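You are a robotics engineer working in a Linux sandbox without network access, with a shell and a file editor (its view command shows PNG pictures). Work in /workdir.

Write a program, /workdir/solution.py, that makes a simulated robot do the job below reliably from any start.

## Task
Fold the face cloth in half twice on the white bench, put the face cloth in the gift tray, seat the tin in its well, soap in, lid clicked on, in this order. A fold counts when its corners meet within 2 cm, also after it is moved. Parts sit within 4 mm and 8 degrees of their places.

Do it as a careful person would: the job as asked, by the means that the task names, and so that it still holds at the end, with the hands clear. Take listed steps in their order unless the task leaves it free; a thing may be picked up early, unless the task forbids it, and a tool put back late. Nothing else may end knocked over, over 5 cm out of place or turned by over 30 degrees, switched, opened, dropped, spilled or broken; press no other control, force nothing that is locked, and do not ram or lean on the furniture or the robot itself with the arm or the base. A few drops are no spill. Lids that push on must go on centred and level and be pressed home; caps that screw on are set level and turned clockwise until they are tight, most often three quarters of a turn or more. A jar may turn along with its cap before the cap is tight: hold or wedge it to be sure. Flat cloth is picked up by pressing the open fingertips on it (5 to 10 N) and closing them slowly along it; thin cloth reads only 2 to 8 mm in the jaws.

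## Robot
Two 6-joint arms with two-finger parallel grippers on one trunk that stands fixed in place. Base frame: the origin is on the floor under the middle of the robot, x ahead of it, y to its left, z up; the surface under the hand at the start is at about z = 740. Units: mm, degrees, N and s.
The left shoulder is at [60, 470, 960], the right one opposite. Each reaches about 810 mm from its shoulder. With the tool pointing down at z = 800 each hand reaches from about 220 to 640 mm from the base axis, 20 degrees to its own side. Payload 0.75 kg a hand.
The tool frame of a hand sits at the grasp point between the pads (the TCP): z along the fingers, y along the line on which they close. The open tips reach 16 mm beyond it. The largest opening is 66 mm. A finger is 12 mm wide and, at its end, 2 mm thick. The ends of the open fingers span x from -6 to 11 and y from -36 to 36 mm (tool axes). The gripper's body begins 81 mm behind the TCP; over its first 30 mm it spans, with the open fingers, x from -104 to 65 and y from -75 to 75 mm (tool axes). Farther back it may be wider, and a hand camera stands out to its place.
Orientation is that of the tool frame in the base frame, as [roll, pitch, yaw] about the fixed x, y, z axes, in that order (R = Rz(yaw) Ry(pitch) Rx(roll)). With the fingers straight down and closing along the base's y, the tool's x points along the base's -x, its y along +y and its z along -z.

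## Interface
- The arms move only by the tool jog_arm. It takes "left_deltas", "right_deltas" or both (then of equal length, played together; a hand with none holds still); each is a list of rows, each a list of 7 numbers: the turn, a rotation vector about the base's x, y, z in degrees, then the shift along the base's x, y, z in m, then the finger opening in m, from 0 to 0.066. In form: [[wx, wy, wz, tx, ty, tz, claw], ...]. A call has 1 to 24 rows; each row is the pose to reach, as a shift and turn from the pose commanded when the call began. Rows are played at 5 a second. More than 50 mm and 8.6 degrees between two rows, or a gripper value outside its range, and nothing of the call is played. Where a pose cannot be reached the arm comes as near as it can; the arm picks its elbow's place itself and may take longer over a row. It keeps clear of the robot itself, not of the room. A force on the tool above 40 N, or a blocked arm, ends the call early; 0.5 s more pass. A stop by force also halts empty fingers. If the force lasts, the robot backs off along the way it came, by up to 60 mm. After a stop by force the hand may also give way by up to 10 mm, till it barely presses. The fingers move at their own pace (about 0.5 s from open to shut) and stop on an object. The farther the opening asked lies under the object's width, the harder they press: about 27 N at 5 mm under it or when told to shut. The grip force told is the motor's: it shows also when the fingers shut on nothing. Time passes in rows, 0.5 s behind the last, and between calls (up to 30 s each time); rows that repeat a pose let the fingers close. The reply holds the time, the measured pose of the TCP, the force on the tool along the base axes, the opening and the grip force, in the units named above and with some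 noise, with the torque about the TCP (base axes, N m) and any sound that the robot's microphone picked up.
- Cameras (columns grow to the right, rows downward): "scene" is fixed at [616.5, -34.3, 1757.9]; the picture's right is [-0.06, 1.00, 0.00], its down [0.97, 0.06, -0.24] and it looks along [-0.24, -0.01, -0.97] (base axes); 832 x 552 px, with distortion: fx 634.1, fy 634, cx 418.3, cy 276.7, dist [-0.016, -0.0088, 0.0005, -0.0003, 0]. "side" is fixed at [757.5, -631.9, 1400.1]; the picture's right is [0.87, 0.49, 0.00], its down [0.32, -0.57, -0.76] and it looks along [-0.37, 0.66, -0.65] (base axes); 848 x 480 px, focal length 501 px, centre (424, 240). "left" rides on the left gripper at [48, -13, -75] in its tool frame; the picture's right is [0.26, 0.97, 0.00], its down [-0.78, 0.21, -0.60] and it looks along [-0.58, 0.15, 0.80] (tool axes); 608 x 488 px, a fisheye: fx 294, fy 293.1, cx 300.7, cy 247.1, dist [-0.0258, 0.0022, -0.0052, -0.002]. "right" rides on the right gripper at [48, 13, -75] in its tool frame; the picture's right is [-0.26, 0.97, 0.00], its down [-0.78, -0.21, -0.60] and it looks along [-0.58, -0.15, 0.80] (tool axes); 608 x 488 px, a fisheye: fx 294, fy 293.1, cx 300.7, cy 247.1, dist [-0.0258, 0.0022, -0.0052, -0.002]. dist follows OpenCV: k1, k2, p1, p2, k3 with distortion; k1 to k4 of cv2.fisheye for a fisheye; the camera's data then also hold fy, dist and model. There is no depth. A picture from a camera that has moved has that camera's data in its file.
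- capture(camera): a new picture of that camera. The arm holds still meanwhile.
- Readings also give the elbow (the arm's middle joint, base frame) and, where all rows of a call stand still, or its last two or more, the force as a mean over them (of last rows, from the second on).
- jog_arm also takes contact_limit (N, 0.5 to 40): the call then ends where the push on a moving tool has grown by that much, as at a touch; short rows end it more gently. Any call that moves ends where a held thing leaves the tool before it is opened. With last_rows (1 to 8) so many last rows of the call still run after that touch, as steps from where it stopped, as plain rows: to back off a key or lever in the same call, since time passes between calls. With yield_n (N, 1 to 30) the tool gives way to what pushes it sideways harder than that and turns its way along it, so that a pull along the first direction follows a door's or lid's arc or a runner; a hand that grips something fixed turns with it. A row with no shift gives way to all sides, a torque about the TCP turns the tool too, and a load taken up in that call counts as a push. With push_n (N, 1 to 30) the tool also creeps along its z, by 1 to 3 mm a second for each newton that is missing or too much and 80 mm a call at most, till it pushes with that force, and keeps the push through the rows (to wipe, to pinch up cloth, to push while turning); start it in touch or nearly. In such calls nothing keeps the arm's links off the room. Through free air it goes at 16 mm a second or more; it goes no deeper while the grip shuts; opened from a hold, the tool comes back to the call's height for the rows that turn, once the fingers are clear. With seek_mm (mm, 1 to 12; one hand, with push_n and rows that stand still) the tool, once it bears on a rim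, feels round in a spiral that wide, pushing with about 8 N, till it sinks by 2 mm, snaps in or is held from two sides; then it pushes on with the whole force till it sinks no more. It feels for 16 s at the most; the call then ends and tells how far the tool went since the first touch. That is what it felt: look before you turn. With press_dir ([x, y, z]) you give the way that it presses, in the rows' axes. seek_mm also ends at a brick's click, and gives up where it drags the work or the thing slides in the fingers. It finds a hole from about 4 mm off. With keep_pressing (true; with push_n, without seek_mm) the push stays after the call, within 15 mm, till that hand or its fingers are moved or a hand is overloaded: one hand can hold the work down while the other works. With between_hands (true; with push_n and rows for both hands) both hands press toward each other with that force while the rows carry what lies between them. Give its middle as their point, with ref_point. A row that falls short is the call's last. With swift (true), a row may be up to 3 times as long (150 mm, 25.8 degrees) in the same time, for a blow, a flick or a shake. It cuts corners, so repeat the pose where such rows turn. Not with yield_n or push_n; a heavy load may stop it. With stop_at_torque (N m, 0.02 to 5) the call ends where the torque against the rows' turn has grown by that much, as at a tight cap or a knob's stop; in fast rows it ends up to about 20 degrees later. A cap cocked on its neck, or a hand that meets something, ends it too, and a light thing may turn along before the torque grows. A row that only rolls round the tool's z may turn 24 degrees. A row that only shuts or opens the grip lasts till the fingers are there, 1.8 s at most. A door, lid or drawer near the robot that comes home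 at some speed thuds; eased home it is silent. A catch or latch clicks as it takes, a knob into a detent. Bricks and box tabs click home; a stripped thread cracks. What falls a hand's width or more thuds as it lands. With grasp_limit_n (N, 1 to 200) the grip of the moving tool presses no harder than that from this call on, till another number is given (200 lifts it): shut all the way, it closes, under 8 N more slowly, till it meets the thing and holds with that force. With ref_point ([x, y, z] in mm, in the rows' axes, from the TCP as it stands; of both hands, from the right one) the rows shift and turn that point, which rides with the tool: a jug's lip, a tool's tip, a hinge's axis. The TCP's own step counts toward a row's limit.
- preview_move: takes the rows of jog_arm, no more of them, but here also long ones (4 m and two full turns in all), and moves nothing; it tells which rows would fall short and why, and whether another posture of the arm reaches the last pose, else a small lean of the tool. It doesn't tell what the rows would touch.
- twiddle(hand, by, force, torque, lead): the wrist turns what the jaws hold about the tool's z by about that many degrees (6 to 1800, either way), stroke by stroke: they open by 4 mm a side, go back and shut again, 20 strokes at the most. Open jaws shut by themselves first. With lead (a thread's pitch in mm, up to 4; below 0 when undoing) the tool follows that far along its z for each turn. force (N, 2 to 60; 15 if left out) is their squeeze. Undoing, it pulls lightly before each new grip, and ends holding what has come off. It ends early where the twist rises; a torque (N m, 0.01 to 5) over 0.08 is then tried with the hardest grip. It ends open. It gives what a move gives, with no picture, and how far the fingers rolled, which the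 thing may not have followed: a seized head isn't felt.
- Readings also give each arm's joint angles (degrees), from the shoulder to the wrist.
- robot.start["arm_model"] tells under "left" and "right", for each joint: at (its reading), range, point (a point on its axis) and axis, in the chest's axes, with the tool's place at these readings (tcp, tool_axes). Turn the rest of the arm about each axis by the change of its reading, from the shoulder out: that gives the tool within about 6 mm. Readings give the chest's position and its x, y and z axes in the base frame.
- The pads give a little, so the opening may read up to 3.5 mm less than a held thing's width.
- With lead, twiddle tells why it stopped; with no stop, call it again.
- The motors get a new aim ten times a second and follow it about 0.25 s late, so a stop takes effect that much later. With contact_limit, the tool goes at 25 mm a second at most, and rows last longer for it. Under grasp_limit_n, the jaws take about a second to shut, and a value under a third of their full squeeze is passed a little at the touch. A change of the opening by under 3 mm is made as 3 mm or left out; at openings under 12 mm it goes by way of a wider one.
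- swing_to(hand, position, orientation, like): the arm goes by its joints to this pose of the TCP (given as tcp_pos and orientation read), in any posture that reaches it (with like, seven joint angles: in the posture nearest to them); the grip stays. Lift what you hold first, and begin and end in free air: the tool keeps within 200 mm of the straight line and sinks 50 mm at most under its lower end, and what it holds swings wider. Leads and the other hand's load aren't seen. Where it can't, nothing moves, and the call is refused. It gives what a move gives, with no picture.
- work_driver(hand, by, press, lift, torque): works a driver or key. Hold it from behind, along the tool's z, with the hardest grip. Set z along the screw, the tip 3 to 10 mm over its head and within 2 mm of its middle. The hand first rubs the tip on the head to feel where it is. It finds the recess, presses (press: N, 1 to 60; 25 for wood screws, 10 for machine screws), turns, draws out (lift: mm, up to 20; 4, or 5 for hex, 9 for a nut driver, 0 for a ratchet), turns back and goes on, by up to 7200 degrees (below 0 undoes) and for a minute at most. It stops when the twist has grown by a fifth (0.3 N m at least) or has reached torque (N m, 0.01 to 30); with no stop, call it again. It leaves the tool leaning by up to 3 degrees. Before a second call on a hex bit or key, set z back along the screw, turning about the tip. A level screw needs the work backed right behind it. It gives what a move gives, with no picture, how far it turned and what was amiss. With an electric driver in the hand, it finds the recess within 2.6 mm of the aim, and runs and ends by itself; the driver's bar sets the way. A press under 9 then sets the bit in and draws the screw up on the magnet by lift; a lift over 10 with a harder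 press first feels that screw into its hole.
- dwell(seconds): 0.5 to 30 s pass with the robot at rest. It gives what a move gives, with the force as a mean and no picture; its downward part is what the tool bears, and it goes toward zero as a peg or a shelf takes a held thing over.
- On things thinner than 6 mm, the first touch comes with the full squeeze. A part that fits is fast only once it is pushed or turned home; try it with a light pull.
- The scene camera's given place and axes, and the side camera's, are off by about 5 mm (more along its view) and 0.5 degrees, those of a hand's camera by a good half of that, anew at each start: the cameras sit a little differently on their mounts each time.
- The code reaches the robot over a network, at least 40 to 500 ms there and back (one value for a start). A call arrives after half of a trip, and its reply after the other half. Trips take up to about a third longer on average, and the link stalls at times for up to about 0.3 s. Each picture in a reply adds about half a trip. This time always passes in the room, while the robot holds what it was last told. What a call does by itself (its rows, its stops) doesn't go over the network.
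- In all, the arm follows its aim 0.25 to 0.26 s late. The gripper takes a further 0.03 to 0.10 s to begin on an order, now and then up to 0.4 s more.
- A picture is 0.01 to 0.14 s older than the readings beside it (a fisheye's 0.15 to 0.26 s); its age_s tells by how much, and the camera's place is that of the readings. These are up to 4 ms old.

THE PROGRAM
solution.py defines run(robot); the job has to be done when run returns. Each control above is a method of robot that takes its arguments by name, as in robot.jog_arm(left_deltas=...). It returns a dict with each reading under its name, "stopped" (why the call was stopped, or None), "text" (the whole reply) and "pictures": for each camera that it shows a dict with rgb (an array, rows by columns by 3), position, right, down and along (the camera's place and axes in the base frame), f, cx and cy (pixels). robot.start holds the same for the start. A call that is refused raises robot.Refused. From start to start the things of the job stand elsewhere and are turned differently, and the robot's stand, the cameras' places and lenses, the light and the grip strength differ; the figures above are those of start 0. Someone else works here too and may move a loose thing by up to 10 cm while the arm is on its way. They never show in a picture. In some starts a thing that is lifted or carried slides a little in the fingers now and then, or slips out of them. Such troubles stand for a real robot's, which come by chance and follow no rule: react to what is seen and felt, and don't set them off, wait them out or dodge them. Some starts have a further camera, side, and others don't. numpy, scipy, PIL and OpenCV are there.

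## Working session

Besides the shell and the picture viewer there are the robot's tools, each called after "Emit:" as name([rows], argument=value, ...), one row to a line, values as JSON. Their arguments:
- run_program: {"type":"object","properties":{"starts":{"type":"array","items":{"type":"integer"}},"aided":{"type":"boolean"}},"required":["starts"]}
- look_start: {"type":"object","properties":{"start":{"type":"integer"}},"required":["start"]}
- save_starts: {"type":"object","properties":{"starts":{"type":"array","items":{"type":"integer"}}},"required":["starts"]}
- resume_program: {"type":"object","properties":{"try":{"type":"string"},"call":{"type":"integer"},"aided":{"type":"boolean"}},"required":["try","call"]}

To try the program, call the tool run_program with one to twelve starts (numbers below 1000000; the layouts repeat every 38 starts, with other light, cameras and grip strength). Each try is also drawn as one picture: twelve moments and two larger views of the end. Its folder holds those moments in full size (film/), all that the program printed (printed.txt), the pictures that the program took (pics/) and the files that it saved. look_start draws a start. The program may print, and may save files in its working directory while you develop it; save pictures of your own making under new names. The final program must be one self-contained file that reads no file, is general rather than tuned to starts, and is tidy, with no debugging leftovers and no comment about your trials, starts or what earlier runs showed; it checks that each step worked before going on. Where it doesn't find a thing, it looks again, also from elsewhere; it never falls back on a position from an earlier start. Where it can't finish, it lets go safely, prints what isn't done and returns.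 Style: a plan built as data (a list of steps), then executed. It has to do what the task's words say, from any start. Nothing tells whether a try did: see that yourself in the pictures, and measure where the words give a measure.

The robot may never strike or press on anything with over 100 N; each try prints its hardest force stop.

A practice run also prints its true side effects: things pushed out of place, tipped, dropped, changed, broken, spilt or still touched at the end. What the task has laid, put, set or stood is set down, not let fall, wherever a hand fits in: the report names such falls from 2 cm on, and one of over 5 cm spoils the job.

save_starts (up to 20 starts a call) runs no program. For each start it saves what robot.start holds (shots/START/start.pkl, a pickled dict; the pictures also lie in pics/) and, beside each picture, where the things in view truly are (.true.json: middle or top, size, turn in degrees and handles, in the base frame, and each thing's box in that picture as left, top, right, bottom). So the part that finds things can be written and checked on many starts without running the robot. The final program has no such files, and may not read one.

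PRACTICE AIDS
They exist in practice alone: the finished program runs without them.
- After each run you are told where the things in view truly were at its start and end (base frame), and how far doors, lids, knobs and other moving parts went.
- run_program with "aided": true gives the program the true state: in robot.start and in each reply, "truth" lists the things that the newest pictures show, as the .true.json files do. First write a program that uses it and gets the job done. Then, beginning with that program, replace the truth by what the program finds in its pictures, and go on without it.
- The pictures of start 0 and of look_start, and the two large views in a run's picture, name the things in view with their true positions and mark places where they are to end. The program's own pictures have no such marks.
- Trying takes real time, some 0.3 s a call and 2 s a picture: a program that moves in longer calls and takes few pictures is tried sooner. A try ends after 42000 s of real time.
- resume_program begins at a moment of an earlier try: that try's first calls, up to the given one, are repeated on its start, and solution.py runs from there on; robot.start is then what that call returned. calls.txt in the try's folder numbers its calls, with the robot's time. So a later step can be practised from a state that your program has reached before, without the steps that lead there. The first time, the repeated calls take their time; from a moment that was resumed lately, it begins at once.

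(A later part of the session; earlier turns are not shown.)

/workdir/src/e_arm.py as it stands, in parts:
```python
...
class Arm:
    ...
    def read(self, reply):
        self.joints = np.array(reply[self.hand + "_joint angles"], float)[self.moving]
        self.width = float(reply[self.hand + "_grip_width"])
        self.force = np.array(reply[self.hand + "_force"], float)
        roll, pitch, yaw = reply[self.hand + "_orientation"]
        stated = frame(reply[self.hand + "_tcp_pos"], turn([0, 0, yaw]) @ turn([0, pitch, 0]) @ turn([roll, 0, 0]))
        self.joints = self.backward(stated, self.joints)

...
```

```bash
cd /workdir && cat src/b_view.py src/c_parts.py
```

```text
# ---------------------------------------------------------------- pictures

def stated_pose(picture):
    u, _, v = np.linalg.svd(np.array([picture["right"], picture["down"], picture["along"]], float).T)
    return frame(picture["position"], u @ v)


def sample(image, pixels):
    """Image values at fractional pixels, given as an array of rows x columns x 2."""
    return cv2.remap(image, pixels.astype(np.float32), None, cv2.INTER_LINEAR, borderMode=cv2.BORDER_CONSTANT)


class Chart:
    """A grid on a level plane, for looking at a picture as from straight above."""

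    def __init__(self, height, cell, area=WORK_AREA):
        self.cell, self.origin = cell, np.array([area[0], area[2], height])
        x, y = np.meshgrid(np.arange(area[0], area[1], cell), np.arange(area[2], area[3], cell))
        self.points = np.dstack([x, y, np.full_like(x, height)]).astype(float)

    @classmethod
    def around(cls, point, radius, cell):
        return cls(point[2], cell, (point[0] - radius, point[0] + radius, point[1] - radius, point[1] + radius))

    def world(self, cells):
        cells = np.asarray(cells, float)
        return self.origin + self.cell * np.concatenate([cells, 0 * cells[..., :1]], -1)


class View:
    """A picture, its lens and the pose of the camera that took it. white is how that camera tends to see the bench."""

    def __init__(self, picture, pose, white=None):
        self.pose = pose
        self.focal = np.array([picture["f"], picture.get("fy", picture["f"])], float)
        self.centre = np.array([picture["cx"], picture["cy"]], float)
        self.fisheye = picture.get("model") == "fisheye"
        self.dist = np.array(picture.get("dist", [0.0] * 5), float)
        self.rgb = cv2.GaussianBlur(np.asarray(picture["rgb"], np.float32)[..., :3], (0, 0), 0.7)
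        self.clear = np.zeros(self.rgb.shape[:2], np.uint8)
        self.clear[2:-2, 2:-2] = 1
        if self.fisheye:
            rows, columns = np.indices(self.clear.shape)
            self.clear[np.hypot(columns - self.centre[0], rows - self.centre[1]) > self.focal[0]] = 0
        self.white = self.bench_colour(white)
        red, green, blue = np.moveaxis((self.rgb + 6) / self.white, 2, 0)
        self.warm = (red - blue) / (red + blue)
        self.teal = (green - red) / (green + red)
        self.yellow = (green - blue) / (green + blue)
        self.light = (red + green + blue) / 3
        self.tone = np.sqrt(np.dstack([red, green, blue]))
        self.brown, self.gold, self.green = red - blue, green - blue, green - red
        self.shade = np.sqrt(self.light)
        self.dim = np.minimum(self.rgb.max(2), 110) / 400

    def bench_colour(self, white):
        usual, purity = (np.full(3, 180.0, np.float32), 0.6) if white is None else (white, 0.88)
        colours = sample(self.rgb, self.project(Chart(BENCH, 8.0).points)).reshape(-1, 3) + 6
        shares = colours / usual
        colours = colours[shares.min(1) > np.maximum(purity * shares.max(1), 0.45)]
        if len(colours) < 50:
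            return usual
        brightness = colours.sum(1)
        return np.median(colours[brightness >= np.median(brightness)], 0)

    def posed(self, pose):
        view = copy.copy(self)
        view.pose = pose
        return view

    def project(self, points):
        x, y, z = np.moveaxis((np.asarray(points, float) - self.pose[:3, 3]) @ self.pose[:3, :3], -1, 0)
        k = self.dist
        if self.fisheye:
            radius = np.hypot(x, y) + 1e-9
            angle = np.minimum(np.arctan2(radius, z), 1.4)
            a = angle ** 2
            gain = angle * (1 + a * (k[0] + a * (k[1] + a * (k[2] + a * k[3])))) / radius
            x, y = x * gain, y * gain
        else:
            x, y = x / np.maximum(z, 1.0), y / np.maximum(z, 1.0)
            a = x * x + y * y
            b = np.minimum(a, 1.5)
            gain = 1 + b * (k[0] + b * (k[1] + b * k[4]))
            x, y = (x * gain + 2 * k[2] * x * y + k[3] * (a + 2 * x * x),
                    y * gain + 2 * k[3] * x * y + k[2] * (a + 2 * y * y))
        return np.stack([x, y], -1) * self.focal + self.centre

    def hide(self, corners):
        """Marks what the convex body with these corners covers."""
        pixels = self.project(corners[:, None] + np.linspace(0, 1, 3)[:, None, None, None] * (corners - corners[:, None]))
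        cv2.fillConvexPoly(self.clear, cv2.convexHull(pixels.reshape(-1, 2).round().astype(np.int32)), 0)

    def at(self, image, points):
        pixels = self.project(points)
        return sample(image, pixels) if pixels.ndim == 3 else sample(image, pixels.reshape(1, -1, 2))[0]

    def sees(self, points):
        return self.at(self.clear, points) > 0

    def across(self, edge, offsets):
        """Pixels and normals of an edge, and the picture's slope at these offsets from it."""
        pixels = self.project(edge.points)
        along = unit(self.project(edge.points + 0.1 * edge.tangents) - pixels + 1e-12)
        normals = along[:, ::-1] * [-1, 1]
        section = pixels[:, None] + normals[:, None] * offsets[:, None]
        profile = np.mean([sample(getattr(self, edge.channel), section + along[:, None] * k) for k in (-1.5, 0, 1.5)], 0)
        slope = np.gradient(profile, offsets, axis=1)
        if slope.ndim == 3:
            return pixels, normals, np.linalg.norm(slope, axis=2)
        return pixels, normals, edge.sign * slope if edge.sign else np.abs(slope)

    def match(self, edge, reach):
        """For each point of an edge, the strongest slope within reach: its pixel, normal and whether there is one."""
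        offsets = np.arange(-reach - 1, reach + 1.1, 0.5)
        pixels, normals, slope = self.across(edge, offsets)
        inner = slope[:, 1:-1]
        peaks = inner * (inner >= slope[:, :-2]) * (inner >= slope[:, 2:])
        best = 1 + np.argmax(peaks * (1 - 0.6 * (offsets[1:-1] / (reach + 1)) ** 2), 1)
        before, top, after = (slope[np.arange(len(best)), best + k] for k in (-1, 0, 1))
        offset = offsets[best] + 0.25 * np.clip((before - after) / np.minimum(before - 2 * top + after, -1e-9), -1, 1)
        found = pixels + normals * offset[:, None]
        good = (top > EDGE_SLOPE) & (top >= np.maximum(before, after)) & (np.abs(offset) < reach)
        return found, normals, good & (sample(self.clear, found[None])[0] > 0)


# An edge shows in one channel of a view, as a rise (sign 1) or fall (-1) toward its right, or either way (0).
Edge = namedtuple("Edge", "points tangents channel sign")
Fit = namedtuple("Fit", "pose support seen")


def line(start, end, count, channel="tone", sign=0):
    start, end = np.array(start, float), np.array(end, float)
    return Edge(np.linspace(start, end, count), np.tile(unit(end - start), (count, 1)), channel, sign)


def circle(radius, height, channel="tone", sign=0, centre=(0, 0), count=48):
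    angles = np.arange(count) * 2 * np.pi / count
    out = np.stack([np.cos(angles), np.sin(angles), 0 * angles], 1)
    return Edge(out * radius + [*centre, height], np.cross(UP, out), channel, sign)


def posed_edges(view, shape, pose):
    """The shape's edges that show in the view, each in the shape's frame and in the world."""
    return [(edge, edge._replace(points=place(pose, edge.points), tangents=edge.tangents @ pose[:3, :3].T))
            for edge in shape(place(inverse(pose), view.pose[:3, 3]))]


def scan_shape(view, shape, guess, spread, start):
    """Tries many steps from the guess, and returns the one that lays the shape on the most edges."""
    offsets, rows, motions = np.arange(-60.0, 61.0), [], []
    for edge, posed in posed_edges(view, shape, nudged(guess, start)):
        pixels, normals, slope = view.across(posed, offsets)
        free = sample(view.clear, pixels[:, None] + normals[:, None] * offsets[:, None])
        rows.append(np.maximum(slope, 0) / (np.abs(slope) + 2 * EDGE_SLOPE) * free)
        motions.append([((view.project(place(nudged(guess, start + dx), edge.points)) - pixels) * normals).sum(1) / 0.01
                        for dx in np.eye(6) * 0.01])
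    table, motion = np.vstack(rows).astype(np.float32), np.hstack(motions)
    random = np.random.default_rng(0)
    steps = random.normal(size=(6000, 6)) * spread
    for blur, scatter in ((2.0, 0.3), (1.5, 0.15), (1.0, 0.07), (0.7, 0.0)):
        columns = np.clip(np.rint((steps - start) @ motion).astype(int) + 60, 0, 120)
        score = cv2.GaussianBlur(table, (13, 1), blur)[np.arange(len(table)), columns].mean(1)
        best = steps[np.argsort(0.004 * ((steps / spread) ** 2).sum(1) - score)[:60]]
        steps = np.repeat(best, 60, 0) + random.normal(size=(3600, 6)) * spread * scatter
    return best[0]


def fit_shape(views, shape, guess, spread, reaches, pivot=None, start=(0,) * 6):
    """Moves a shape's edges onto those in the views, searching less widely each round.

    shape(eye) lists the edges that show from an eye in the shape's frame. In the result, support is
    the share of the points in sight that lie on an edge, and seen is the share that is in sight.
    """
    x = np.array(start, float)
    for reach in reaches:
        pose, matches, in_sight, total = nudged(guess, x, pivot), [], 0, 0
        for view in views:
            parts = []
            for edge, posed in posed_edges(view, shape, pose):
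                found, normals, good = view.match(posed, reach)
                visible = view.sees(posed.points)
                parts.append(np.hstack([edge.points, found, normals])[good & visible])
                in_sight, total = in_sight + visible.sum(), total + len(visible)
            matches.append((view, *np.hsplit(np.vstack(parts), [3, 5])))

        def misfit(step):
            trial = nudged(guess, step, pivot)
            return np.concatenate([((view.project(place(trial, points)) - found) * normals).sum(1)
                                   for view, points, found, normals in matches])

        x = solve(misfit, x, spread, max(reach / 5, 0.6), rounds=3)
    return Fit(nudged(guess, x, pivot), np.sum(np.abs(misfit(x)) < 0.8) / max(in_sight, 1), in_sight / total)


# ---------------------------------------------------------------- the fingers

def finger_edges(_eye):
    """The outline of the fully open fingers as a hand camera sees it, in the tool frame."""
    outline = (((14.61, 13.85, -14), (9.12, 1.72, 13.6), 20), ((6.67, -0.2, 16), (0.26, -0.2, 16), 5),
               ((-1.99, 0, 13.6), (-14.09, 3.07, -24), 24))
    return [line(*(np.add([start, end], [0, OPEN / 2, 0]) * [1, side, 1]), count, "dim", side)
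            for side in (-1, 1) for start, end, count in outline]


def finger_bodies(opening):
    """Corners of convex bodies that hold the fingers and their knuckles, in the tool frame."""
    blade = [(10, -1.2, 17), (-2.5, -1.2, 17), (10, 2, 17), (-2.5, 2, 17), (22, -1.2, -45), (-24, 3, -45),
             (23, 30, -45), (-24, 30, -45)]
    knuckle = [(21, -1.2, -29), (21, 26, -29), (-24, 3, -45), (-24, 40, -40), (24, -1.2, -70), (24, 45, -70),
               (-40, 3, -70), (-40, 60, -70)]
    return [(np.array(body) + [0, opening / 2, 0]) * [1, side, 1] for body in (blade, knuckle) for side in (-1, 1)]


# ---------------------------------------------------------------- the tray

def tray_outline(eye):
    """The edges between tray and bench, anticlockwise."""
    x, y = TRAY_HALF
    right, left = (0 if side * eye[1] > y else TRAY_HEIGHT for side in (-1, 1))
    closed, low = 0 if eye[0] < -x else TRAY_HEIGHT, 0 if eye[0] > x else BLOCK_HEIGHT
    sides = (((5 - x, -y, right), (x - 5, -y, right), 48), ((x, 12 - y, low), (x, y - 12, low), 34),
             ((x - 5, y, left), (5 - x, y, left), 48), ((-x, y - 5, closed), (-x, 5 - y, closed), 34))
    return [line(*side, "brown", -1) for side in sides]


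def tray_edges(eye):
    x, y, top = TRAY_HALF[0] - TRAY_WALL, TRAY_HALF[1] - TRAY_WALL, TRAY_HEIGHT
    edges = tray_outline(eye) + [circle(WELL_RADIUS, BLOCK_HEIGHT, centre=(WELL_X, 0))]
    edges += [line((at, 5 - y, top), (at, y - 5, top), 30) for at in (-x, DIVIDER_X, DIVIDER_X + TRAY_WALL)]
    for side in (-y, y):
        edges += [line((5 - x, side, top), (DIVIDER_X - 5, side, top), 30), line((82, side, top), (x, side, top), 10)]
    return edges


def search_tray(view, yaws):
    """The place and turn of the wooden rectangle that has bare bench round it."""
    chart = Chart(BENCH + TRAY_HEIGHT / 2, 5.0)
    wood = (view.warm > 0.17) & (view.yellow < 0.33)
    evidence = np.where(wood, 1.0, np.where(view.light > 0.5, -1.0, 0.0)).astype(np.float32) * view.clear
    evidence = view.at(evidence, chart.points)
    grid = Chart.around(np.zeros(3), 220, chart.cell).points
    best = (0.3, None)
    for yaw in yaws:
        beyond = (np.abs(grid @ turn(UP * yaw))[..., :2] - TRAY_HALF).max(2)
        kernel = np.select([beyond < -40, beyond < 0, beyond < 25], [0.3, 1.0, -1.0]).astype(np.float32)
        score = cv2.filter2D(evidence, -1, kernel / np.abs(kernel).sum(), borderType=cv2.BORDER_CONSTANT)
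        _, peak, _, cell = cv2.minMaxLoc(score)
        if peak > best[0]:
            best = (peak, frame(level(chart.world(cell), BENCH), turn(UP * yaw)))
    return best[1]


def upright(pose):
    return frame(level(pose[:3, 3], BENCH), turn(UP * azimuth_of(pose[:3, 0])))


def fit_tray(views, guess, spread, pivot=None):
    outline = fit_shape(views, tray_outline, guess, spread, (20, 12, 6, 4), pivot)
    start = step_between(*(pose @ frame(place(inverse(guess), guess[:3, 3] if pivot is None else pivot))
                           for pose in (guess, outline.pose)))
    return fit_shape(views, tray_edges, guess, spread, (4, 3, 2), pivot, start)


def find_tray(view, spread, yaw=None):
    """The tray's pose from one view, or None. yaw is its turn where that is roughly known."""
    rough = search_tray(view, range(0, 180, 4) if yaw is None else yaw + np.arange(-32, 33, 4))
    if rough is None:
        return None
    flips = (0, 180) if yaw is None else (0,)
    fit = max((fit_tray([view], rough @ frame(rotation=turn(UP * flip)), spread) for flip in flips),
              key=lambda each: each.support)
    return fit if fit.support > 0.55 and fit.seen > 0.4 else None


# ---------------------------------------------------------------- the round parts

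def drum_outline(eye, radius, height, rounding, channel, sign):
    """The silhouette of an upright drum with rounded edges whose top centre is the origin."""
    ring = circle(radius - rounding, 0, channel, sign)
    out, sight = unit(ring.points), unit(eye - ring.points + UP * height / 2)
    facing = (out * sight).sum(1, keepdims=True)
    normals = unit(out * np.abs(sight[:, 2:]) - UP * facing)
    points = ring.points - UP * np.where(facing > 0, height - rounding, rounding) + rounding * normals
    edges = [ring._replace(points=points)]
    if np.hypot(*eye[:2]) > 1.5 * radius:
        for side in (-1, 1):
            foot = radius * heading(azimuth_of(eye) + side * np.degrees(np.arccos(radius / np.hypot(*eye[:2]))))
            edges.append(line(*[foot - UP * rounding, foot - UP * (height - rounding)][::-side], 5, channel, sign))
    return edges


def tin_edges(eye):
    return [circle(TIN_BORE, 0, "shade", 1, count=72)] + drum_outline(eye, TIN.radius, TIN.height, 0.3, "tone", 0)


def rim_edges(_eye):
    """The tin in its well mirrors the wood, so only its rim shows."""
    return [circle(TIN_BORE, 0, "shade", 1, count=90), circle(TIN.radius, 0, "brown", 1, count=90)]


def well_edges(_eye):
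    return [circle(WELL_RADIUS, 0, count=90)]


def soap_edges(eye):
    return drum_outline(eye, SOAP.radius, SOAP.height, 5.4, "gold", -1)


def lid_edges(eye):
    ring = [circle(LID_RING[0], 0, "gold", 1), circle(LID_RING[1], 0, "gold", -1)]
    return ring + drum_outline(eye, LID.radius, LID.height, 0.5, "tone", 0)


def band(cell, inner, outer):
    """A kernel that averages over a ring, and the outward direction in each of its cells."""
    x, y = np.meshgrid(*[np.arange(-int(40 / cell), int(40 / cell) + 1) * cell] * 2)
    ring = ((np.hypot(x, y) >= inner) & (np.hypot(x, y) <= outer)).astype(np.float32)
    return ring / ring.sum(), np.arctan2(y, x).astype(np.float32)


def ring_mean(image, cell, inner, outer):
    return cv2.filter2D(image.astype(np.float32), -1, band(cell, inner, outer)[0])


def soap_evidence(view, chart):
    gold = np.clip((view.at(view.yellow * view.clear, chart.points) - 0.19) / 0.07, 0, 1)
    return ring_mean(gold, chart.cell, 0, 18) - ring_mean(gold, chart.cell, 28, 36)


def lid_evidence(view, chart):
    yellow = view.at(view.yellow * view.clear, chart.points)
    ridge = cv2.morphologyEx(yellow, cv2.MORPH_TOPHAT, np.ones((int(10 / chart.cell) | 1,) * 2))
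    gold = np.clip(ridge / 0.05 - 0.2, 0, 1)
    not_metal = ring_mean(yellow > 0.22, chart.cell, 0, 13) + ring_mean(view.at(view.light, chart.points) < 0.4, chart.cell, 0, 22)
    return 1.3 * (ring_mean(gold, chart.cell, 18, 22) - ring_mean(gold, chart.cell, 0, 14) - not_metal
                  - 0.5 * ring_mean(gold, chart.cell, 25, 27))


def tin_evidence(view, chart):
    shade, clear = view.at(view.shade, chart.points), cv2.erode(view.at(view.clear, chart.points), np.ones((5, 5)))
    slope_y, slope_x = np.gradient(cv2.GaussianBlur(shade, (0, 0), 0.8), chart.cell)
    size = (slope_x ** 2 + slope_y ** 2 + 0.006 ** 2) / np.maximum(clear, 1e-6)
    kernel, outward = band(chart.cell, TIN.radius - 3, TIN.radius + 1)
    round_edge = (cv2.filter2D(((slope_x ** 2 - slope_y ** 2) / size).astype(np.float32), -1, kernel * np.cos(2 * outward))
                  + cv2.filter2D((2 * slope_x * slope_y / size).astype(np.float32), -1, kernel * np.sin(2 * outward)))
    not_metal = (view.at(view.yellow, chart.points) > 0.08) | (view.at(view.teal, chart.points) > 0.2) | (shade < 0.55)
    return 1.3 * round_edge - 2 * ring_mean(not_metal, chart.cell, 0, 22)


# A part's frame lies at the middle of its top. The fingertips take it at depth below that, and tilt is what is
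# allowed for in pictures. It goes into or onto a mouth that lies this high above the bench and has these edges.
Part = namedtuple("Part", "name radius height depth squeeze tilt evidence edges mouth mouth_edges")
TIN = Part("tin", 26.0, 28.0, 12.0, 14.0, 7.0, tin_evidence, tin_edges, BLOCK_HEIGHT, well_edges)
SOAP = Part("soap", 22.0, 24.0, 13.5, 20.0, 0.01, soap_evidence, soap_edges, TIN_TOP, rim_edges)
LID = Part("lid", 28.0, 13.0, 9.5, 18.0, 7.0, lid_evidence, lid_edges, TIN_TOP, rim_edges)


def spots(view, part, chart, most=3, apart=12):
    """The likeliest places of a part's top, best first."""
    evidence, found = part.evidence(view, chart), []
    while len(found) < most:
        _, peak, _, cell = cv2.minMaxLoc(evidence)
        if peak < 0.25:
            break
        found.append(chart.world(cell))
        cv2.circle(evidence, cell, int(apart / chart.cell), 0, -1)
    return found


def fit_part(view, part, guess, doubt=1.0):
    step, spread = np.zeros(6), doubt * np.array([3, 3, 2.5, part.tilt, part.tilt, 0.01])
    for _ in range(2):
        step = scan_shape(view, part.edges, guess, spread, step)
    return fit_shape([view], part.edges, guess, spread, (3, 2, 2), start=step)


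def find_part(view, part, near, radius):
    """The best fit of a part that stands about upright within radius of a point, or None."""
    fits = [fit_part(view, part, frame(spot)) for spot in spots(view, part, Chart.around(near, radius + 40, 1.0))]
    fit = max((each for each in fits if each.seen > 0.6), key=lambda each: each.support, default=None)
    return fit if fit and fit.support > 0.5 else None


def tilt_of(pose):
    return float(np.degrees(np.arccos(np.clip(pose[2, 2], -1, 1))))
```

```bash
cd /workdir && cat src/d_cloth.py src/f_cal.py; cat dev/build.sh dev/ld.py dev/t68.py dev/t70.py; ls runs | tail -30
```

```text
# ---------------------------------------------------------------- the cloth and the bench

def cloth_mask(view, points):
    """Which of the points the cloth covers in the view."""
    teal, green = (view.at(image, points) for image in (view.teal, view.green))
    sure = (teal > 0.12) & view.sees(points)
    if sure.sum() < 50:
        return np.zeros_like(sure)
    share = 0.5 if view.fisheye else 0.8
    return ((teal > share * np.median(teal[sure])) | (green > 0.5 * np.median(green[sure]))) & view.sees(points)


def cloth_outline(view, height=3.0):
    """Points round the largest teal patch, anticlockwise and about 1 mm apart, or None."""
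    chart = Chart(BENCH + height, 1.0)
    patch = cv2.morphologyEx(cloth_mask(view, chart.points).astype(np.uint8), cv2.MORPH_OPEN, np.ones((3, 3)))
    contour = max(cv2.findContours(patch, cv2.RETR_EXTERNAL, cv2.CHAIN_APPROX_NONE)[0], key=cv2.contourArea, default=None)
    return chart.world(contour[::-1, 0]) if contour is not None and cv2.contourArea(contour) > 3000 else None


def cloth_end(view, point, outward, lanes):
    """How far beyond the point the cloth ends, on lines that lie these distances to its left. None where that is hidden."""
    along = np.arange(-50.0, 60.0, 0.5)
    points = point + np.cross(UP, outward) * np.asarray(lanes, float)[:, None, None] + outward * along[:, None]
    cloth, bare = cloth_mask(view, points), view.sees(points) & (view.at(view.light, points) > 0.45)
    last = len(along) - 1 - np.argmax(cloth[:, ::-1], 1)
    ends = [along[k] for lane, k in enumerate(last) if k > 4 and cloth[lane, k - 4] and bare[lane, k + 8:k + 32].any()]
    return float(np.median(ends)) if len(ends) >= 3 else None


def outline_edge(outline):
    tangents = unit(np.roll(outline, -4, 0) - np.roll(outline, 4, 0) + 1e-9)
    return Edge(outline[::8], tangents[::8], "green", -1)


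def area_of(outline):
    return cv2.contourArea(outline[:, :2].astype(np.float32))


def corners_of(outline, azimuth=None):
    """The near left, near right, far right and far left corner of an outline that is about square to the azimuth."""
    if azimuth is None:
        azimuth = (cv2.minAreaRect(outline[:, :2].astype(np.float32))[2] + 45) % 90 - 45
    corners = []
    for diagonal in (135, -135, -45, 45):
        index = np.argmax(outline @ heading(azimuth + diagonal))
        sides = [cv2.fitLine(outline[(index + way * np.arange(8, 40)) % len(outline), :2].astype(np.float32),
                             cv2.DIST_HUBER, 0, 0.01, 0.01).ravel() for way in (-1, 1)]
        normals = np.array([[-side[1], side[0]] for side in sides], float)
        crossing = np.linalg.lstsq(normals, [normal @ side[2:] for normal, side in zip(normals, sides)], rcond=None)[0]
        sharp = np.linalg.norm(crossing - outline[index, :2]) < 10
        corners.append(level(crossing, outline[index, 2]) if sharp else outline[index])
    return np.array(corners)


def outer_corner(outline, outward):
    """The right-angled corner that just encloses all layers where the outline points that way."""
    axes = turn(UP * (outward - 45))
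    tip = outline[np.argmax(outline @ heading(outward))]
    return axes @ (outline[np.linalg.norm(outline - tip, axis=1) < 30] @ axes).max(0)


def bench_edges(view, inside):
    """The x of the bench's near edge and the y of its right edge, given points that lie on the bench."""
    chart = Chart(BENCH, 2.0)
    light, seen = view.at(view.light, chart.points), view.sees(chart.points)
    found = []
    for axis in (0, 1):
        places = chart.points[0, :, 0] if axis == 0 else chart.points[:, 0, 1]
        before, after = (np.roll(light, shift, 1 - axis) for shift in (1, -1))
        rise = np.clip(after - before - 0.02, 0, 0.15) * np.roll(seen, 5, 1 - axis) * (np.roll(light, -4, 1 - axis) > 0.6)
        length = rise.sum(axis) / 0.15 * chart.cell * (places < inside[:, axis].min() - 3) * (places > places[5])
        found.append(places[np.argmax(length)] if length.max() > 100 else inside[:, axis].min())
    return found


def clutter(view):
    """Points of the bench plane that are covered by something other than the cloth."""
    chart = Chart(BENCH, 3.0)
    light, yellow, teal = (view.at(image, chart.points) for image in (view.light, view.yellow, view.teal))
    near_cloth = cv2.dilate((teal > 0.1).astype(np.uint8), np.ones((7, 7))) > 0
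    covered = ((light < 0.58) | (yellow > 0.08)) & ~near_cloth & view.sees(chart.points)
    return chart.points[cv2.morphologyEx(covered.astype(np.uint8), cv2.MORPH_OPEN, np.ones((2, 2))) > 0]


# ---------------------------------------------------------------- getting ready

class Job:
    """The robot and what is known about the work so far."""

    def __init__(self, robot):
        self.rig = Rig(robot)
        self.tray = self.scene = self.near_edge = None
        self.way_down = {}    # for each hand that holds something: poses that lead to a place for putting it down
        self.let_go_at = {}   # for each part that was taken to the well: where its top was left

    def let_go_safely(self):
        """Sets down what the hands hold, opens them and takes them away."""
        rig, way_down, self.way_down = self.rig, self.way_down, {}
        with suppress(Trouble):
            for hand in way_down:
                rig.grip([hand], 0)
            if any(rig.arms[hand].width > 2 for hand in way_down):
                rig.follow({hand: [rig.arms[hand].raised_to(poses[0][2, 3])] + poses for hand, poses in way_down.items()}, step=16, hold=2)
        for hand, arm in rig.arms.items():
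            with suppress(Trouble):
                rig.grip([hand], min(arm.width + 24, OPEN), 3)
                self.park([hand])

    def park(self, hands=HANDS):
        """Lifts the hands and takes them out to their own sides, clear of the work and of the cameras' view."""
        goals = {}
        for hand in hands:
            arm = self.rig.arms[hand]
            rest = tool_pose(level(arm.shoulder + [280, SIDE[hand] * 10, 0], BENCH + 230), 0)
            if self.rig.distance(hand, rest) > 25:
                goals[hand] = [arm.raised_to(BENCH + 130), rest]
        if goals:
            self.rig.follow(goals, step=44, hold=1)

    def aim(self, hand, target, distance, swing=0.0, lean=10):
        """A pose within reach whose camera has the target in the free part of its picture."""
        arm = self.rig.arms[hand]
        for extra in range(0, 300, 20):
            for angle in range(lean, 51, 2):
                pose = tool_pose(target, arm.toward(target) + swing, angle,
                                 point=(30 - 0.22 * (distance + extra + 75), 0, distance + extra))
                if arm.reaches(pose, 8):
                    return pose
        raise Trouble("no view within reach")

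    def overviews(self):
        """Views of the bench with the hands out of the way: from the scene camera, then from each hand."""
        self.park()
        self.scene = self.rig.look("scene")
        yield self.scene
        for hand in HANDS:
            self.rig.follow({hand: [self.aim(hand, np.array([520, SIDE[hand] * 170, BENCH]), 330)]}, step=44, hold=2)
            view = self.rig.look(hand)
            self.park([hand])
            yield view

    def search(self, name, locate):
        for view in self.overviews():
            found = locate(view)
            if found is not None:
                return found
        raise Trouble("the %s was not found" % name)


def update_tray(job, scene):
    """Finds the tray anew where arm and cloth leave it in sight, and returns by how much it has moved."""
    covered = (scene.teal > 0.1) | ((scene.light < 0.4) & (scene.warm < 0.1))
    covered = cv2.dilate(cv2.morphologyEx(covered.astype(np.uint8), cv2.MORPH_OPEN, np.ones((4, 4))), np.ones((5, 5)))
    view, before = scene.posed(scene.pose), job.tray
    view.clear = scene.clear * (1 - covered)
    fit = find_tray(view, [15, 15, 0.5, 0.1, 0.1, 5], azimuth_of(job.tray[:3, 0]))
    if fit:
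        job.tray = upright(fit.pose)
    return np.linalg.norm(step_between(before, job.tray))


def sight(job, hand, target, locate):
    """Views a landmark from three sides. Returns the joints and its pose in the camera's frame for each.

    The fingers in these pictures show how the camera sits on the hand.
    """
    rig, arm = job.rig, job.rig.arms[hand]
    views = []
    for swing, lean, distance in ((0, 20, 200), (25, 30, 230), (-25, 14, 220)):
        rig.follow({hand: [job.aim(hand, target, distance, swing, lean)]}, step=44, opening=OPEN, hold=2)
        views.append((rig.look(hand, mask=False), arm.joints))
    job.park([hand])
    fingers = fit_shape([view.posed(arm.stated_mount) for view, _ in views], finger_edges, np.eye(4),
                        [2.5] * 3 + [0.2] * 3, (28, 20, 12, 8, 5, 3, 2), arm.stated_mount[:3, 3])
    if fingers.support < 0.6:
        raise Trouble("the %s fingers were not recognised" % hand)
    arm.mount = inverse(fingers.pose) @ arm.stated_mount
    sightings = []
    for view, joints in views:
        view.pose = arm.true_pose(joints) @ arm.mount
        for body in finger_bodies(OPEN):
            view.hide(place(arm.true_pose(joints), body))
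        fit = locate(view)
        if fit and fit.support > 0.55 and fit.seen > 0.4:
            sightings.append((joints, inverse(view.pose) @ fit.pose))
    if len(sightings) < 2:
        raise Trouble("the %s hand did not see its landmark" % hand)
    return sightings


def adjust(arm, sightings, landmark, freedom):
    """Learns the arm's errors from sightings of a landmark on the bench, and returns where that truly lies."""
    mount = arm.mount

    def located(x):
        return nudged(landmark, np.array([x[0], x[1], 0, 0, 0, x[2]]))

    def misfit(x):
        arm.offsets, arm.shift, arm.mount = x[3:9], x[9:12], nudged(mount, x[12:])
        gaps = [step_between(arm.true_pose(joints) @ arm.mount @ seen, located(x)) for joints, seen in sightings]
        return (np.array(gaps) / [0.7, 0.7, 0.7, 0.2, 0.2, 0.2]).ravel()

    spread = freedom + [0.5, 0.4, 0.4, 2, 2, 2] + [3] * 3 + [0.4] * 3 + [0.2] * 3
    x = np.zeros(len(spread))
    for scale in (100, 10, 2):
        x = solve(misfit, x, spread, scale, rounds=3)
    if np.abs(misfit(x)).max() > 8:
        arm.offsets, arm.shift = np.zeros(6), np.zeros(3)
        raise Trouble("the %s hand's views do not agree" % arm.hand)
    return located(x)


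def calibrate_left(job):
    """Learns how the left arm and the scene camera are off, with the tray as their common landmark."""
    rig = job.rig
    rough = job.search("tray", lambda view: find_tray(view, [15, 15, 8, 0.5, 0.5, 5]))
    yaw = azimuth_of(rough.pose[:3, 0])
    guess = upright(rough.pose)
    sightings = sight(job, "left", guess[:3, 3], lambda view: find_tray(view, [20, 20, 15, 3, 3, 5], yaw))
    job.tray = adjust(rig.left, sightings, guess, [8, 8, 1])
    scene = rig.look("scene")
    fit = fit_tray([scene], job.tray, [5, 5, 8, 0.5, 0.5, 0.5], scene.pose[:3, 3])
    if fit.support < 0.55:
        raise Trouble("the tray has moved")
    rig.fixed["scene"] = job.tray @ inverse(fit.pose) @ scene.pose


def calibrate_right(job):
    """Learns how the right arm is off, with the cloth as the landmark."""
    outline = job.search("cloth", cloth_outline)
    job.near_edge = bench_edges(job.scene, outline)[0]
    landmark = frame(outline.mean(0))
    edges = [outline_edge(outline - outline.mean(0))]
    sightings = sight(job, "right", landmark[:3, 3], lambda view: fit_shape(
        [view], lambda _eye: edges, landmark, [20, 20, 15, 3, 3, 5], (45, 30, 15, 8, 4, 3, 2)))
    adjust(job.rig.right, sightings, landmark, [1, 1, 0.2])
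#!/bin/bash
# build.sh [experiment]  -> solution.py
cd /workdir
if [ -n "$1" ]; then cat src/[a-y]_*.py dev/hooks.py dev/$1.py > solution.py; else cat src/[a-y]_*.py | grep -vE '^\s*(probe|note)\(' > solution.py; fi
python3 -m py_compile solution.py && python3 dev/lint.py && wc -l solution.py
import glob,pickle,json,sys,time
import numpy as np
np.set_printoptions(precision=2,suppress=True,linewidth=200)
def load(g,parts='a-y'):
    for f in sorted(glob.glob('/workdir/src/[%s]_*.py'%parts)): exec(compile(open(f).read(),f,'exec'),g)
def start(i): return pickle.load(open(f'/workdir/shots/{i}/start.pkl','rb'))
def truth(i):
    out={}
    for c in('scene','left','right','side'):
        for t in json.load(open(f'/workdir/shots/{i}/pics/000_{c}.true.json'))['things']:
            if 'centre' in t or t['name']=='white bench': out.setdefault(t['name'],t)
    return out
def grid(ims,cols,w,name='a'):
    import cv2
    ims=[cv2.resize(np.ascontiguousarray(i),(w,int(i.shape[0]*w/i.shape[1])),interpolation=cv2.INTER_AREA if w<i.shape[1] else cv2.INTER_CUBIC) for i in ims]; rows=[]
    for k in range(0,len(ims),cols):
        r=ims[k:k+cols]; h=max(i.shape[0] for i in r)
        rows.append(np.hstack([np.pad(i,((0,h-i.shape[0]),(0,0),(0,0))) for i in r]+[np.zeros((h,w,3),np.uint8)]*(cols-len(r))))
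    cv2.imwrite(f'/workdir/dev/img/{name}.png',np.vstack(rows)[:,:,::-1])
def draw(v,sets,scale=1,crop=None,mask=True):
    import cv2
    im=v.rgb.copy()
    if mask: im[v.clear==0]=im[v.clear==0]*0.6+[70,0,70]
    im=cv2.resize(im.astype(np.uint8),None,fx=scale,fy=scale,interpolation=cv2.INTER_CUBIC)
    for P,col in sets:
        for p in v.project(P).reshape(-1,3-1): cv2.circle(im,(int(round((p[0]+.5)*scale-.5)),int(round((p[1]+.5)*scale-.5))),1,col,-1)
    if crop is not None:
        c=v.project(crop[0])*scale; r=crop[1]*scale; im=np.pad(im,((r,r),(r,r),(0,0))); im=im[int(c[1]):int(c[1])+2*r,int(c[0]):int(c[0])+2*r]
    return im
class Replay:
    class Refused(Exception): pass
    def __init__(s,run):
        import cv2,re
        s.dir='/workdir/runs/'+run; s.d=pickle.load(open(s.dir+'/log.pkl','rb')); s.log=s.d['log']; s.n=0
        s.start=s.d.get('start') or start(int(re.search(r'start(\d+)',run).group(1)))
        for c,p in s.start['pictures'].items():
            if 'rgb' not in p: p['rgb']=s.rgb(0,c)
    def rgb(s,n,c):
        import cv2
        fs=[f for f in sorted(glob.glob(s.dir+'/pics/*.png')) if '/000_' not in f]
        f=fs[s.captures().index(n)] if n else f'{s.dir}/pics/000_{c}.png'; assert c in f.split('/')[-1]
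        return cv2.imread(f)[:,:,::-1].copy()
    def reply(s,n):
        r=dict(s.log[n-1][2]); r['pictures']={c:{**p,'rgb':s.rgb(n,c)} for c,p in r.get('pictures',{}).items()}; return r
    def __getattr__(s,name):
        def call(**k):
            s.n+=1; assert s.log[s.n-1][0]==name,(s.n,name,s.log[s.n-1][0]); return s.reply(s.n)
        return call
    def truth(s,n):
        out={}
        for r in [s.start]+[e[2] for e in s.log[:n]]:
            tr=r.get('truth')
            if isinstance(tr,dict): tr=tr['things']
            for t in tr or []:
                if 'centre' in t or t['name']=='white bench': out[t['name']]=t
        return out
    def captures(s,cam=None): return [i+1 for i,e in enumerate(s.log) if e[0]=='capture' and cam in (None,e[1]['camera'])]
    def view(s,G,n):
        """calibrated view of call n, and the rig at that time"""
        rig=G['Rig'](s); rig.fixed=s.d['fixed']
        for h,a in rig.arms.items(): a.offsets,a.shift,a.mount=s.d['cal'][h]
        for e in s.log[:n][::-1]:
            if 'time' in e[2]:
                for a in rig.arms.values(): a.read(e[2])
                break
        s.n=n-1; return rig.look(s.log[n-1][1]['camera']),rig
def scatter(x,y,c=None,title='',w=300,h=240,lines=False):
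    import cv2
    im=np.full((h,w,3),255,np.uint8); x,y=np.asarray(x,float),np.asarray(y,float)
    lo=np.array([x.min(),y.min()]); hi=np.array([x.max(),y.max()]); sp=np.maximum(hi-lo,1e-6)
    f=lambda a,b:(int(10+(a-lo[0])/sp[0]*(w-20)),int(h-22-(b-lo[1])/sp[1]*(h-44)))
    cv2.line(im,f(lo[0],0),f(hi[0],0),(200,200,200)); cv2.line(im,f(0,lo[1]),f(0,hi[1]),(200,200,200))
    for i in range(len(x)):
        u=0 if c is None else float(np.clip(c[i],-1,1)); cv2.circle(im,f(x[i],y[i]),2,(int(120+135*u),int(120-120*abs(u)),int(120-135*u)) if abs(u)<.88 else ((255,0,0) if u>0 else (0,0,255)),-1)
    cv2.putText(im,'%s y %.2f..%.2f'%(title,lo[1],hi[1]),(4,13),0,.42,(0,0,0)); cv2.putText(im,'x %.2f..%.2f'%(lo[0],hi[0]),(4,h-5),0,.42,(0,0,0)); cv2.rectangle(im,(0,0),(w-1,h-1),(0,0,0)); return im
from ld import *
load(globals())
I=lambda a:' '.join('%3d'%round(x) for x in np.ravel(a))
keys=sys.argv[2].split(','); rows=[]
for run in sorted(glob.glob('runs/%s_*'%sys.argv[1]),key=lambda r:int(r.split('start')[1])):
    st=run.split('start')[1]
    R=Replay(run[5:]); pr=R.d['extra'].get('probe',[]); idx=[i for i,p in enumerate(pr) if p[0]=='fold2']+[len(pr)]
    for cyc,(i,j) in enumerate(zip(idx,idx[1:])):
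        Q=pr[j-1][7]; K=None; g={}
        for p in pr[i:j]:
            if p[5] is not None: K=p[5]
            w=p[4]['left']; g.setdefault(p[0],(place(inverse(K),p[2]),place(inverse(K)@p[8]['left'],[(3.5,w/2+2,16),(3.5,-w/2,16)]),w))
        if 'carried' not in g: continue
        a,b=g['fold2'][0],g['carried'][0]; sp=lambda c:np.linalg.norm(c[:,None,:2]-c[:,:2],axis=2).max()
        d=(b-b[2])-(a-a[2]); o=[3,0,1]
        rows.append((I([Q[k] for k in keys]),'%3s.%d'%(st,cyc),I([g[t][1][0,2] for t in('touch3','down3','open3')]),I([g['pinch3'][2],g['down3'][2]]),I((a-a[2])[o,:2]),I(d[o,0]),I(d[o,1]),I(b[:,:2].mean(0)),I(b[[3,0,1,2],2]),I([sp(a),sp(b)])))
print(keys,'|st|lo z touch,down,open|w|before c3 c0 c1 (xy rel c2)|dx 3 0 1|dy 3 0 1|mean|z|spread')
for r in sorted(rows): print(*r,sep='|')
from ld import *
load(globals())
I=lambda a:' '.join('%3d'%round(x) for x in np.ravel(a))
rows=[];X=[]
for rn in sys.argv[1].split(','):
  for run in sorted(glob.glob('runs/%s_*'%rn),key=lambda r:int(r.split('start')[1])):
    d=pickle.load(open(run+'/log.pkl','rb')); pr=d['extra'].get('probe',[]); g={}
    for p in pr: g.setdefault(p[0],p)
    if 'fold2' not in g: continue
    K=g['fold2'][5]; Ki=inverse(K); c=place(Ki,g['fold2'][2]); f1=place(Ki,g['fold1'][2]); l2=g['lift2']; dn=g['down2']; cd=place(Ki,dn[2]); tip=place(Ki,dn[3]['right'])
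    l=place(Ki,l2[2]); lt=place(Ki,l2[3]['right'])
    naim=sum(p[0]=='aim2' for p in pr); aim=[p for p in pr if p[0]=='aim2'][-1]
    r=(c-c[2])[[3,0,1],:2]; X.append(r.ravel())
    rows.append((round(r[0,0]),rn,run.split('start')[1].rjust(3),I(r),'f1 c0-c3',I((f1[0]-f1[3])[:2]),'c1-c2',I((f1[1]-f1[2])[:2]),'w2 %.1f'%dn[4]['right'],'tip-c3',I(tip-cd[3]),'est-c3',I((place(Ki,aim[5][0])-cd[3])[:2]),'c2-tip',I(cd[2]-tip),'c2end-tip',I((c[2]-tip)[:2]),'z',I(c[[1,2],2]),naim))
for r in sorted(rows): print(*r[1:])
X=np.array(X); print(X.mean(0).round(1),X.std(0).round(1)); np.save('/tmp/folds.npy',X)
032_start81
032_start85
032_start88
032_start89
032_start92
032_start97
033_start105
033_start109
033_start111
033_start112
033_start113
033_start77
033_start82
033_start83
033_start90
033_start93
033_start94
033_start96
034_start115
034_start122
034_start124
034_start125
034_start129
034_start131
034_start133
034_start136
034_start137
034_start138
034_start139
034_start151
```

```bash
cd /workdir && python3 - <<'EOF'
s=open('dev/t68.py').read().replace("keys=sys.argv[2].split(',')","keys=sys.argv[2].split(',') if len(sys.argv)>2 else []")
open('dev/t68.py','w').write(s)
EOF
python3 dev/t68.py 034; echo; python3 dev/t68.py 032 | grep '\.0|\|st'; echo; python3 dev/t70.py 034; python3 dev/t76.py 034
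```

```text
[] |st|lo z touch,down,open|w|before c3 c0 c1 (xy rel c2)|dx 3 0 1|dy 3 0 1|mean|z|spread
|115.0|  2  31  10|  9   8|  9  10   2   9 -10  -2| 18   7   7| -2  -1  -4| 14 -13|  3   3   4  16| 22  33
|122.0|  2  32  11| 11  11|  1   0  -6  -1  -9  -3|-11 -10  -4|-17  -3  -3| -4  -2|  3   7  13  20| 10  20
|124.0|  2  30  10| 12  11| 13  11   1  16  -9  17| 13   5   3| -7 -11  -8| 21  -6|  3   7  14  32| 22  32
|125.0|  3  29  10| 14  12|  5   4  -6   1  -4  -2| -5  -8   0| -4  -2  -3| -5   3|  3   4  13  23| 11  14
|129.0|  1  31  11| 12  11|  3   1   0   3 -12  -6|-17  -2  -1|-18  -5  -4|  5  -6|  3   7  10  18| 17  22
|131.0|  1  32  12| 11  10|  2   3  -5   4  -9  -2|  2  -6   3|-14  -7  -2|  1  -7|  3   5  12  21| 12  17
|133.0|  1  32  12| 13  12| -4   4 -10  -1 -10  -2| -2  -6  -1|-13  -8  -5|  2  -3|  3   7  14  22| 10  18
|136.0|  1  26   6| 12  11|  0   6  -6   2  -8  -3| 16   9   6| -2   3  -2| 17   2|  3   4   6  22| 12  20
|137.0|  3  31  11| 11  10| -1  -1  -7  -2 -13  -4|  0  -5   0| -2  -6  -2|  8   6|  3   5  12  21| 14  14
|138.0|  1  32  12|  9   9|  6   4   0   7 -11  -1| 10   1   2|-15  -8  -7| 13  -2|  5   9  12  25| 18  26
|139.0|  1  28   8| 13  12| -8   0 -11   2 -13   0| -1  -4   1| -9  -8  -6| -4  -2|  3   8  14  22| 13  16
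|151.0|  1  28   9| 14  11| -3   0  -9   2 -12  -4| 16  11   6|  1   2  -2| 10   0|  3   3   4  19| 13  20

[] |st|lo z touch,down,open|w|before c3 c0 c1 (xy rel c2)|dx 3 0 1|dy 3 0 1|mean|z|spread
| 76.0|  2  31  10| 12  12| -5   5 -10   7 -10  -1| -5  -4  -1|-14  -7  -9| -5 -11|  3   8  14  21| 12  15
| 78.0|  1  28   9| 13  12| -1   1  -9   0 -12  -4| -8  -2   1|-16  -1  -2|  3 -10|  3   8  14  20| 13  17
| 79.0|  2  33  14| 13  12| -5   4 -11   2 -10  -1| -5  -4  -1|-11  -8  -6| -3  -4|  3   8  14  22| 11  16
| 80.0|  3  31  12| 10   9|  5   5  -3   3 -10   0|  3  -3   4| -8  -3  -3|  5   3|  3   4  10  22| 16  14
| 81.0|  3  32  14| 12  11|  1   5  -8   5  -8  -2| -4  -5   2|-13  -7  -5| -4  -7|  3   7  14  21| 11  13
| 85.0|  3  31  11| 12  12|-18  -7 -16  -4 -15  -3| -3  -6  -2|-14  -4  -7| -1  -2|  3   8  14  21| 20  30
| 88.0|  2  32  13| 12  11|  4   6  -4   4  -7  -3|-13 -14  -4|-18  -9  -5| -7  -4|  3   7  14  21| 14  18
| 89.0|  2  29  10| 13  12|  0   3  -7  -2  -9  -2| -5  -7  -1| -9  -5  -3| -2   1|  3   7  14  22| 10  16
| 92.0|  6  31  10| 12  11| -5   2 -12  -1 -11   0|  2  -3   2|-14  -6  -3|  1  -1|  3  14  13  22| 12  16
| 97.0|  3  28   9| 11  10|  1   2  -7   2  -9   1| -6  -2   0| -7   1  -2| -1   9|  3   8  14  23| 10   9
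|102.0|  0  32  14| 12  11|  0   1  -5   4 -11  -1| -8 -13  -2|-10 -10  -4| -2  -3|  3   7  13  21| 11  19
|107.0|  2  31  12| 13  12|  2  11  -7   8  -7   1| -7 -12  -1|-13  -7  -7| -6 -11|  3   5  15  23| 13  19

034 139  -8   0 -11   2 -13   0 f1 c0-c3  -3   1 c1-c2  -6   1 w2 6.7 tip-c3  39 -73  17 est-c3  -1   2 c2-tip  25  57  30 c2end-tip -31  72 z  14  23 2
034 133  -4   4 -10  -1 -10  -2 f1 c0-c3  -7  -7 c1-c2 -11   2 w2 6.9 tip-c3  42 -69  17 est-c3  -1   2 c2-tip  12  60  24 c2end-tip -36  67 z  15  23 2
034 151  -3   0  -9   2 -12  -4 f1 c0-c3  -6   1 c1-c2  -7  -3 w2 6.6 tip-c3  36 -72  15 est-c3  -4   1 c2-tip  14  63  33 c2end-tip -32  72 z  14  22 2
034 137  -1  -1  -7  -2 -13  -4 f1 c0-c3  -7  -2 c1-c2  -6   1 w2 6.2 tip-c3  44 -66  13 est-c3   6   7 c2-tip  17  56  32 c2end-tip -39  69 z  14  22 2
034 136   0   6  -6   2  -8  -3 f1 c0-c3  -7  -5 c1-c2  -8  -1 w2 6.2 tip-c3  38 -73  16 est-c3  -1   2 c2-tip  18  62  26 c2end-tip -35  67 z  14  22 2
034 122   1   0  -6  -1  -9  -3 f1 c0-c3 -10  -2 c1-c2  -9   1 w2 6.2 tip-c3  37 -74  16 est-c3  -3   1 c2-tip  20  55  41 c2end-tip -38  74 z  14  22 2
034 131   2   3  -5   4  -9  -2 f1 c0-c3  -7   1 c1-c2  -9   1 w2 6.3 tip-c3  35 -73  17 est-c3  -5  -1 c2-tip  25  54  33 c2end-tip -35  69 z  14  21 2
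034 129   3   1   0   3 -12  -6 f1 c0-c3  -3   1 c1-c2  -4  -5 w2 5.8 tip-c3  35 -72  16 est-c3   2   2 c2-tip  21  57  37 c2end-tip -37  71 z  12  21 2
034 125   5   4  -6   1  -4  -2 f1 c0-c3 -13  -4 c1-c2 -14   3 w2 6.4 tip-c3  39 -74  17 est-c3  -3   0 c2-tip  32  58  27 c2end-tip -44  70 z  14  22 2
034 138   6   4   0   7 -11  -1 f1 c0-c3  -5   1 c1-c2  -6   4 w2 6.3 tip-c3  38 -70  18 est-c3   0   3 c2-tip  28  59  17 c2end-tip -44  66 z  12  23 2
034 115   9  10   2   9 -10  -2 f1 c0-c3  -8  -2 c1-c2  -6   1 w2 5.9 tip-c3  38 -76  17 est-c3   0  -4 c2-tip  23  66  12 c2end-tip -47  66 z  12  22 2
034 124  13  11   1  16  -9  17 f1 c0-c3 -14   4 c1-c2 -10  19 w2 6.2 tip-c3  36 -62  19 est-c3  -3   9 c2-tip  18  49   7 c2end-tip -49  51 z  11  26 2
[  1.9   3.5  -4.7   3.5 -10.1  -0.9] [5.6 3.8 4.3 4.8 2.4 5.5]
                           wl  wr sll slr tlx tly trx try c0x c0y c0z c1x c1y c1z s3x s3y s2x s2y e3x e2x spa  az r3y r2y
034 125 -13  -4 -14   3 |  42  42   7   0   5 -35 -27 -36 -17  -2  12  16   0  17   2   6   0   0   0  -1   8  -1   0   0
034 124 -14   4 -10  19 |  55  55  18  27   0 -35 -22 -41 -11  -2  25  17  -3  22   6  15  -5  29  -1  -1   6   4   0  -1
034 122 -10  -2  -9   1 |  39  39   9   3   7 -33 -25 -38 -12  -4  24  17   1  18   2   6  -2   2  -2   0   4   1   0   0
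034 133  -7  -6 -11   2 |  41  41  21   3  17 -36 -22 -36 -19  -3  13  17   1  15   0  22   0   0  -2  -1   1  -3   1   1
034 131  -7   1  -9   1 |  40  40   0   0  14 -39 -24 -39 -20   1  23  18  -2  15  -1   2   0   0   0   3   2   0   1   0
034 136  -7  -5  -8  -1 |  38  38   0   0  11 -37 -26 -37 -13  -2  26  16   1  14  -1   1  -1   1  -1   1   5   1   1   0
034 115  -8  -2  -6   1 |  38  38   0   0  11 -42 -25 -39 -20   2  17  18   3  17  -1   3   0   1  -1   1   5   0   0   0
034 137  -7  -2  -6   1 |  40  37   5   2  12 -29 -23 -29 -23  -7  10  16 -12  16   1   0   0   1   2   3   6   2   1  -1
034 151  -6   1  -7  -3 |  43  56   0   0  13 -37 -30 -40 -18  -2  18  22  -5  16  -1  -2   0  -1  -1   0   0   0   2   0
034 138  -5   1  -6   4 |  40  36   4   0  12 -33 -26 -35 -22  -3  15  19  -3  18   1   2   2  -3   0  -1   4   2   1   0
034 139  -3   1  -6   1 |  40  40   0   0  17 -37 -27 -39 -19   0  20  21  -1  15  -1  -1   1  -1  -2   1  -2   2   0   1
034 129  -3   1  -4  -5 |  55  41   0   0  13 -37 -26 -41 -20  -2  16  19  -5  15  -1  -1  -1   1  -1   0   3   3   0   0
0x mean -7.5 sd 3.3
  1.91 {'tlx': 0.61}
  1.18 {'tlx': 0.74, 'az': 0.89}
  1.10 {'tlx': 0.66, 'az': 0.97, 's2y': -0.07}
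  0.96 {'tlx': 0.63, 'az': 0.85, 's2y': -0.13, 'wl': 0.12}
0y mean -1.0 sd 2.9
  2.18 {'az': 1.29}
  1.70 {'az': 1.15, 'c1x': 0.76}
  1.44 {'az': 0.91, 'c1x': 0.84, 'c1z': 0.42}
  1.48 {'az': 0.85, 'c1x': 0.82, 'c1z': 0.39, 'wl': 0.04}
1x mean -8.0 sd 2.6
  2.38 {'sll': -0.22}
  2.33 {'sll': -0.21, 'c1y': -0.2}
  2.40 {'sll': -0.19, 'c1y': -0.16, 'c0x': -0.11}
  2.49 {'sll': -0.21, 'c1y': -0.08, 'c0x': -0.18, 'wl': 0.11}
1y mean 2.1 sd 5.5
  2.82 {'slr': 0.68}
  2.09 {'slr': 1.03, 's2x': 1.81}
  1.83 {'slr': 1.12, 's2x': 2.83, 'c0x': 0.42}
  1.57 {'slr': 1.09, 's2x': 2.89, 'c0x': 0.67, 'e3x': 1.16}
```

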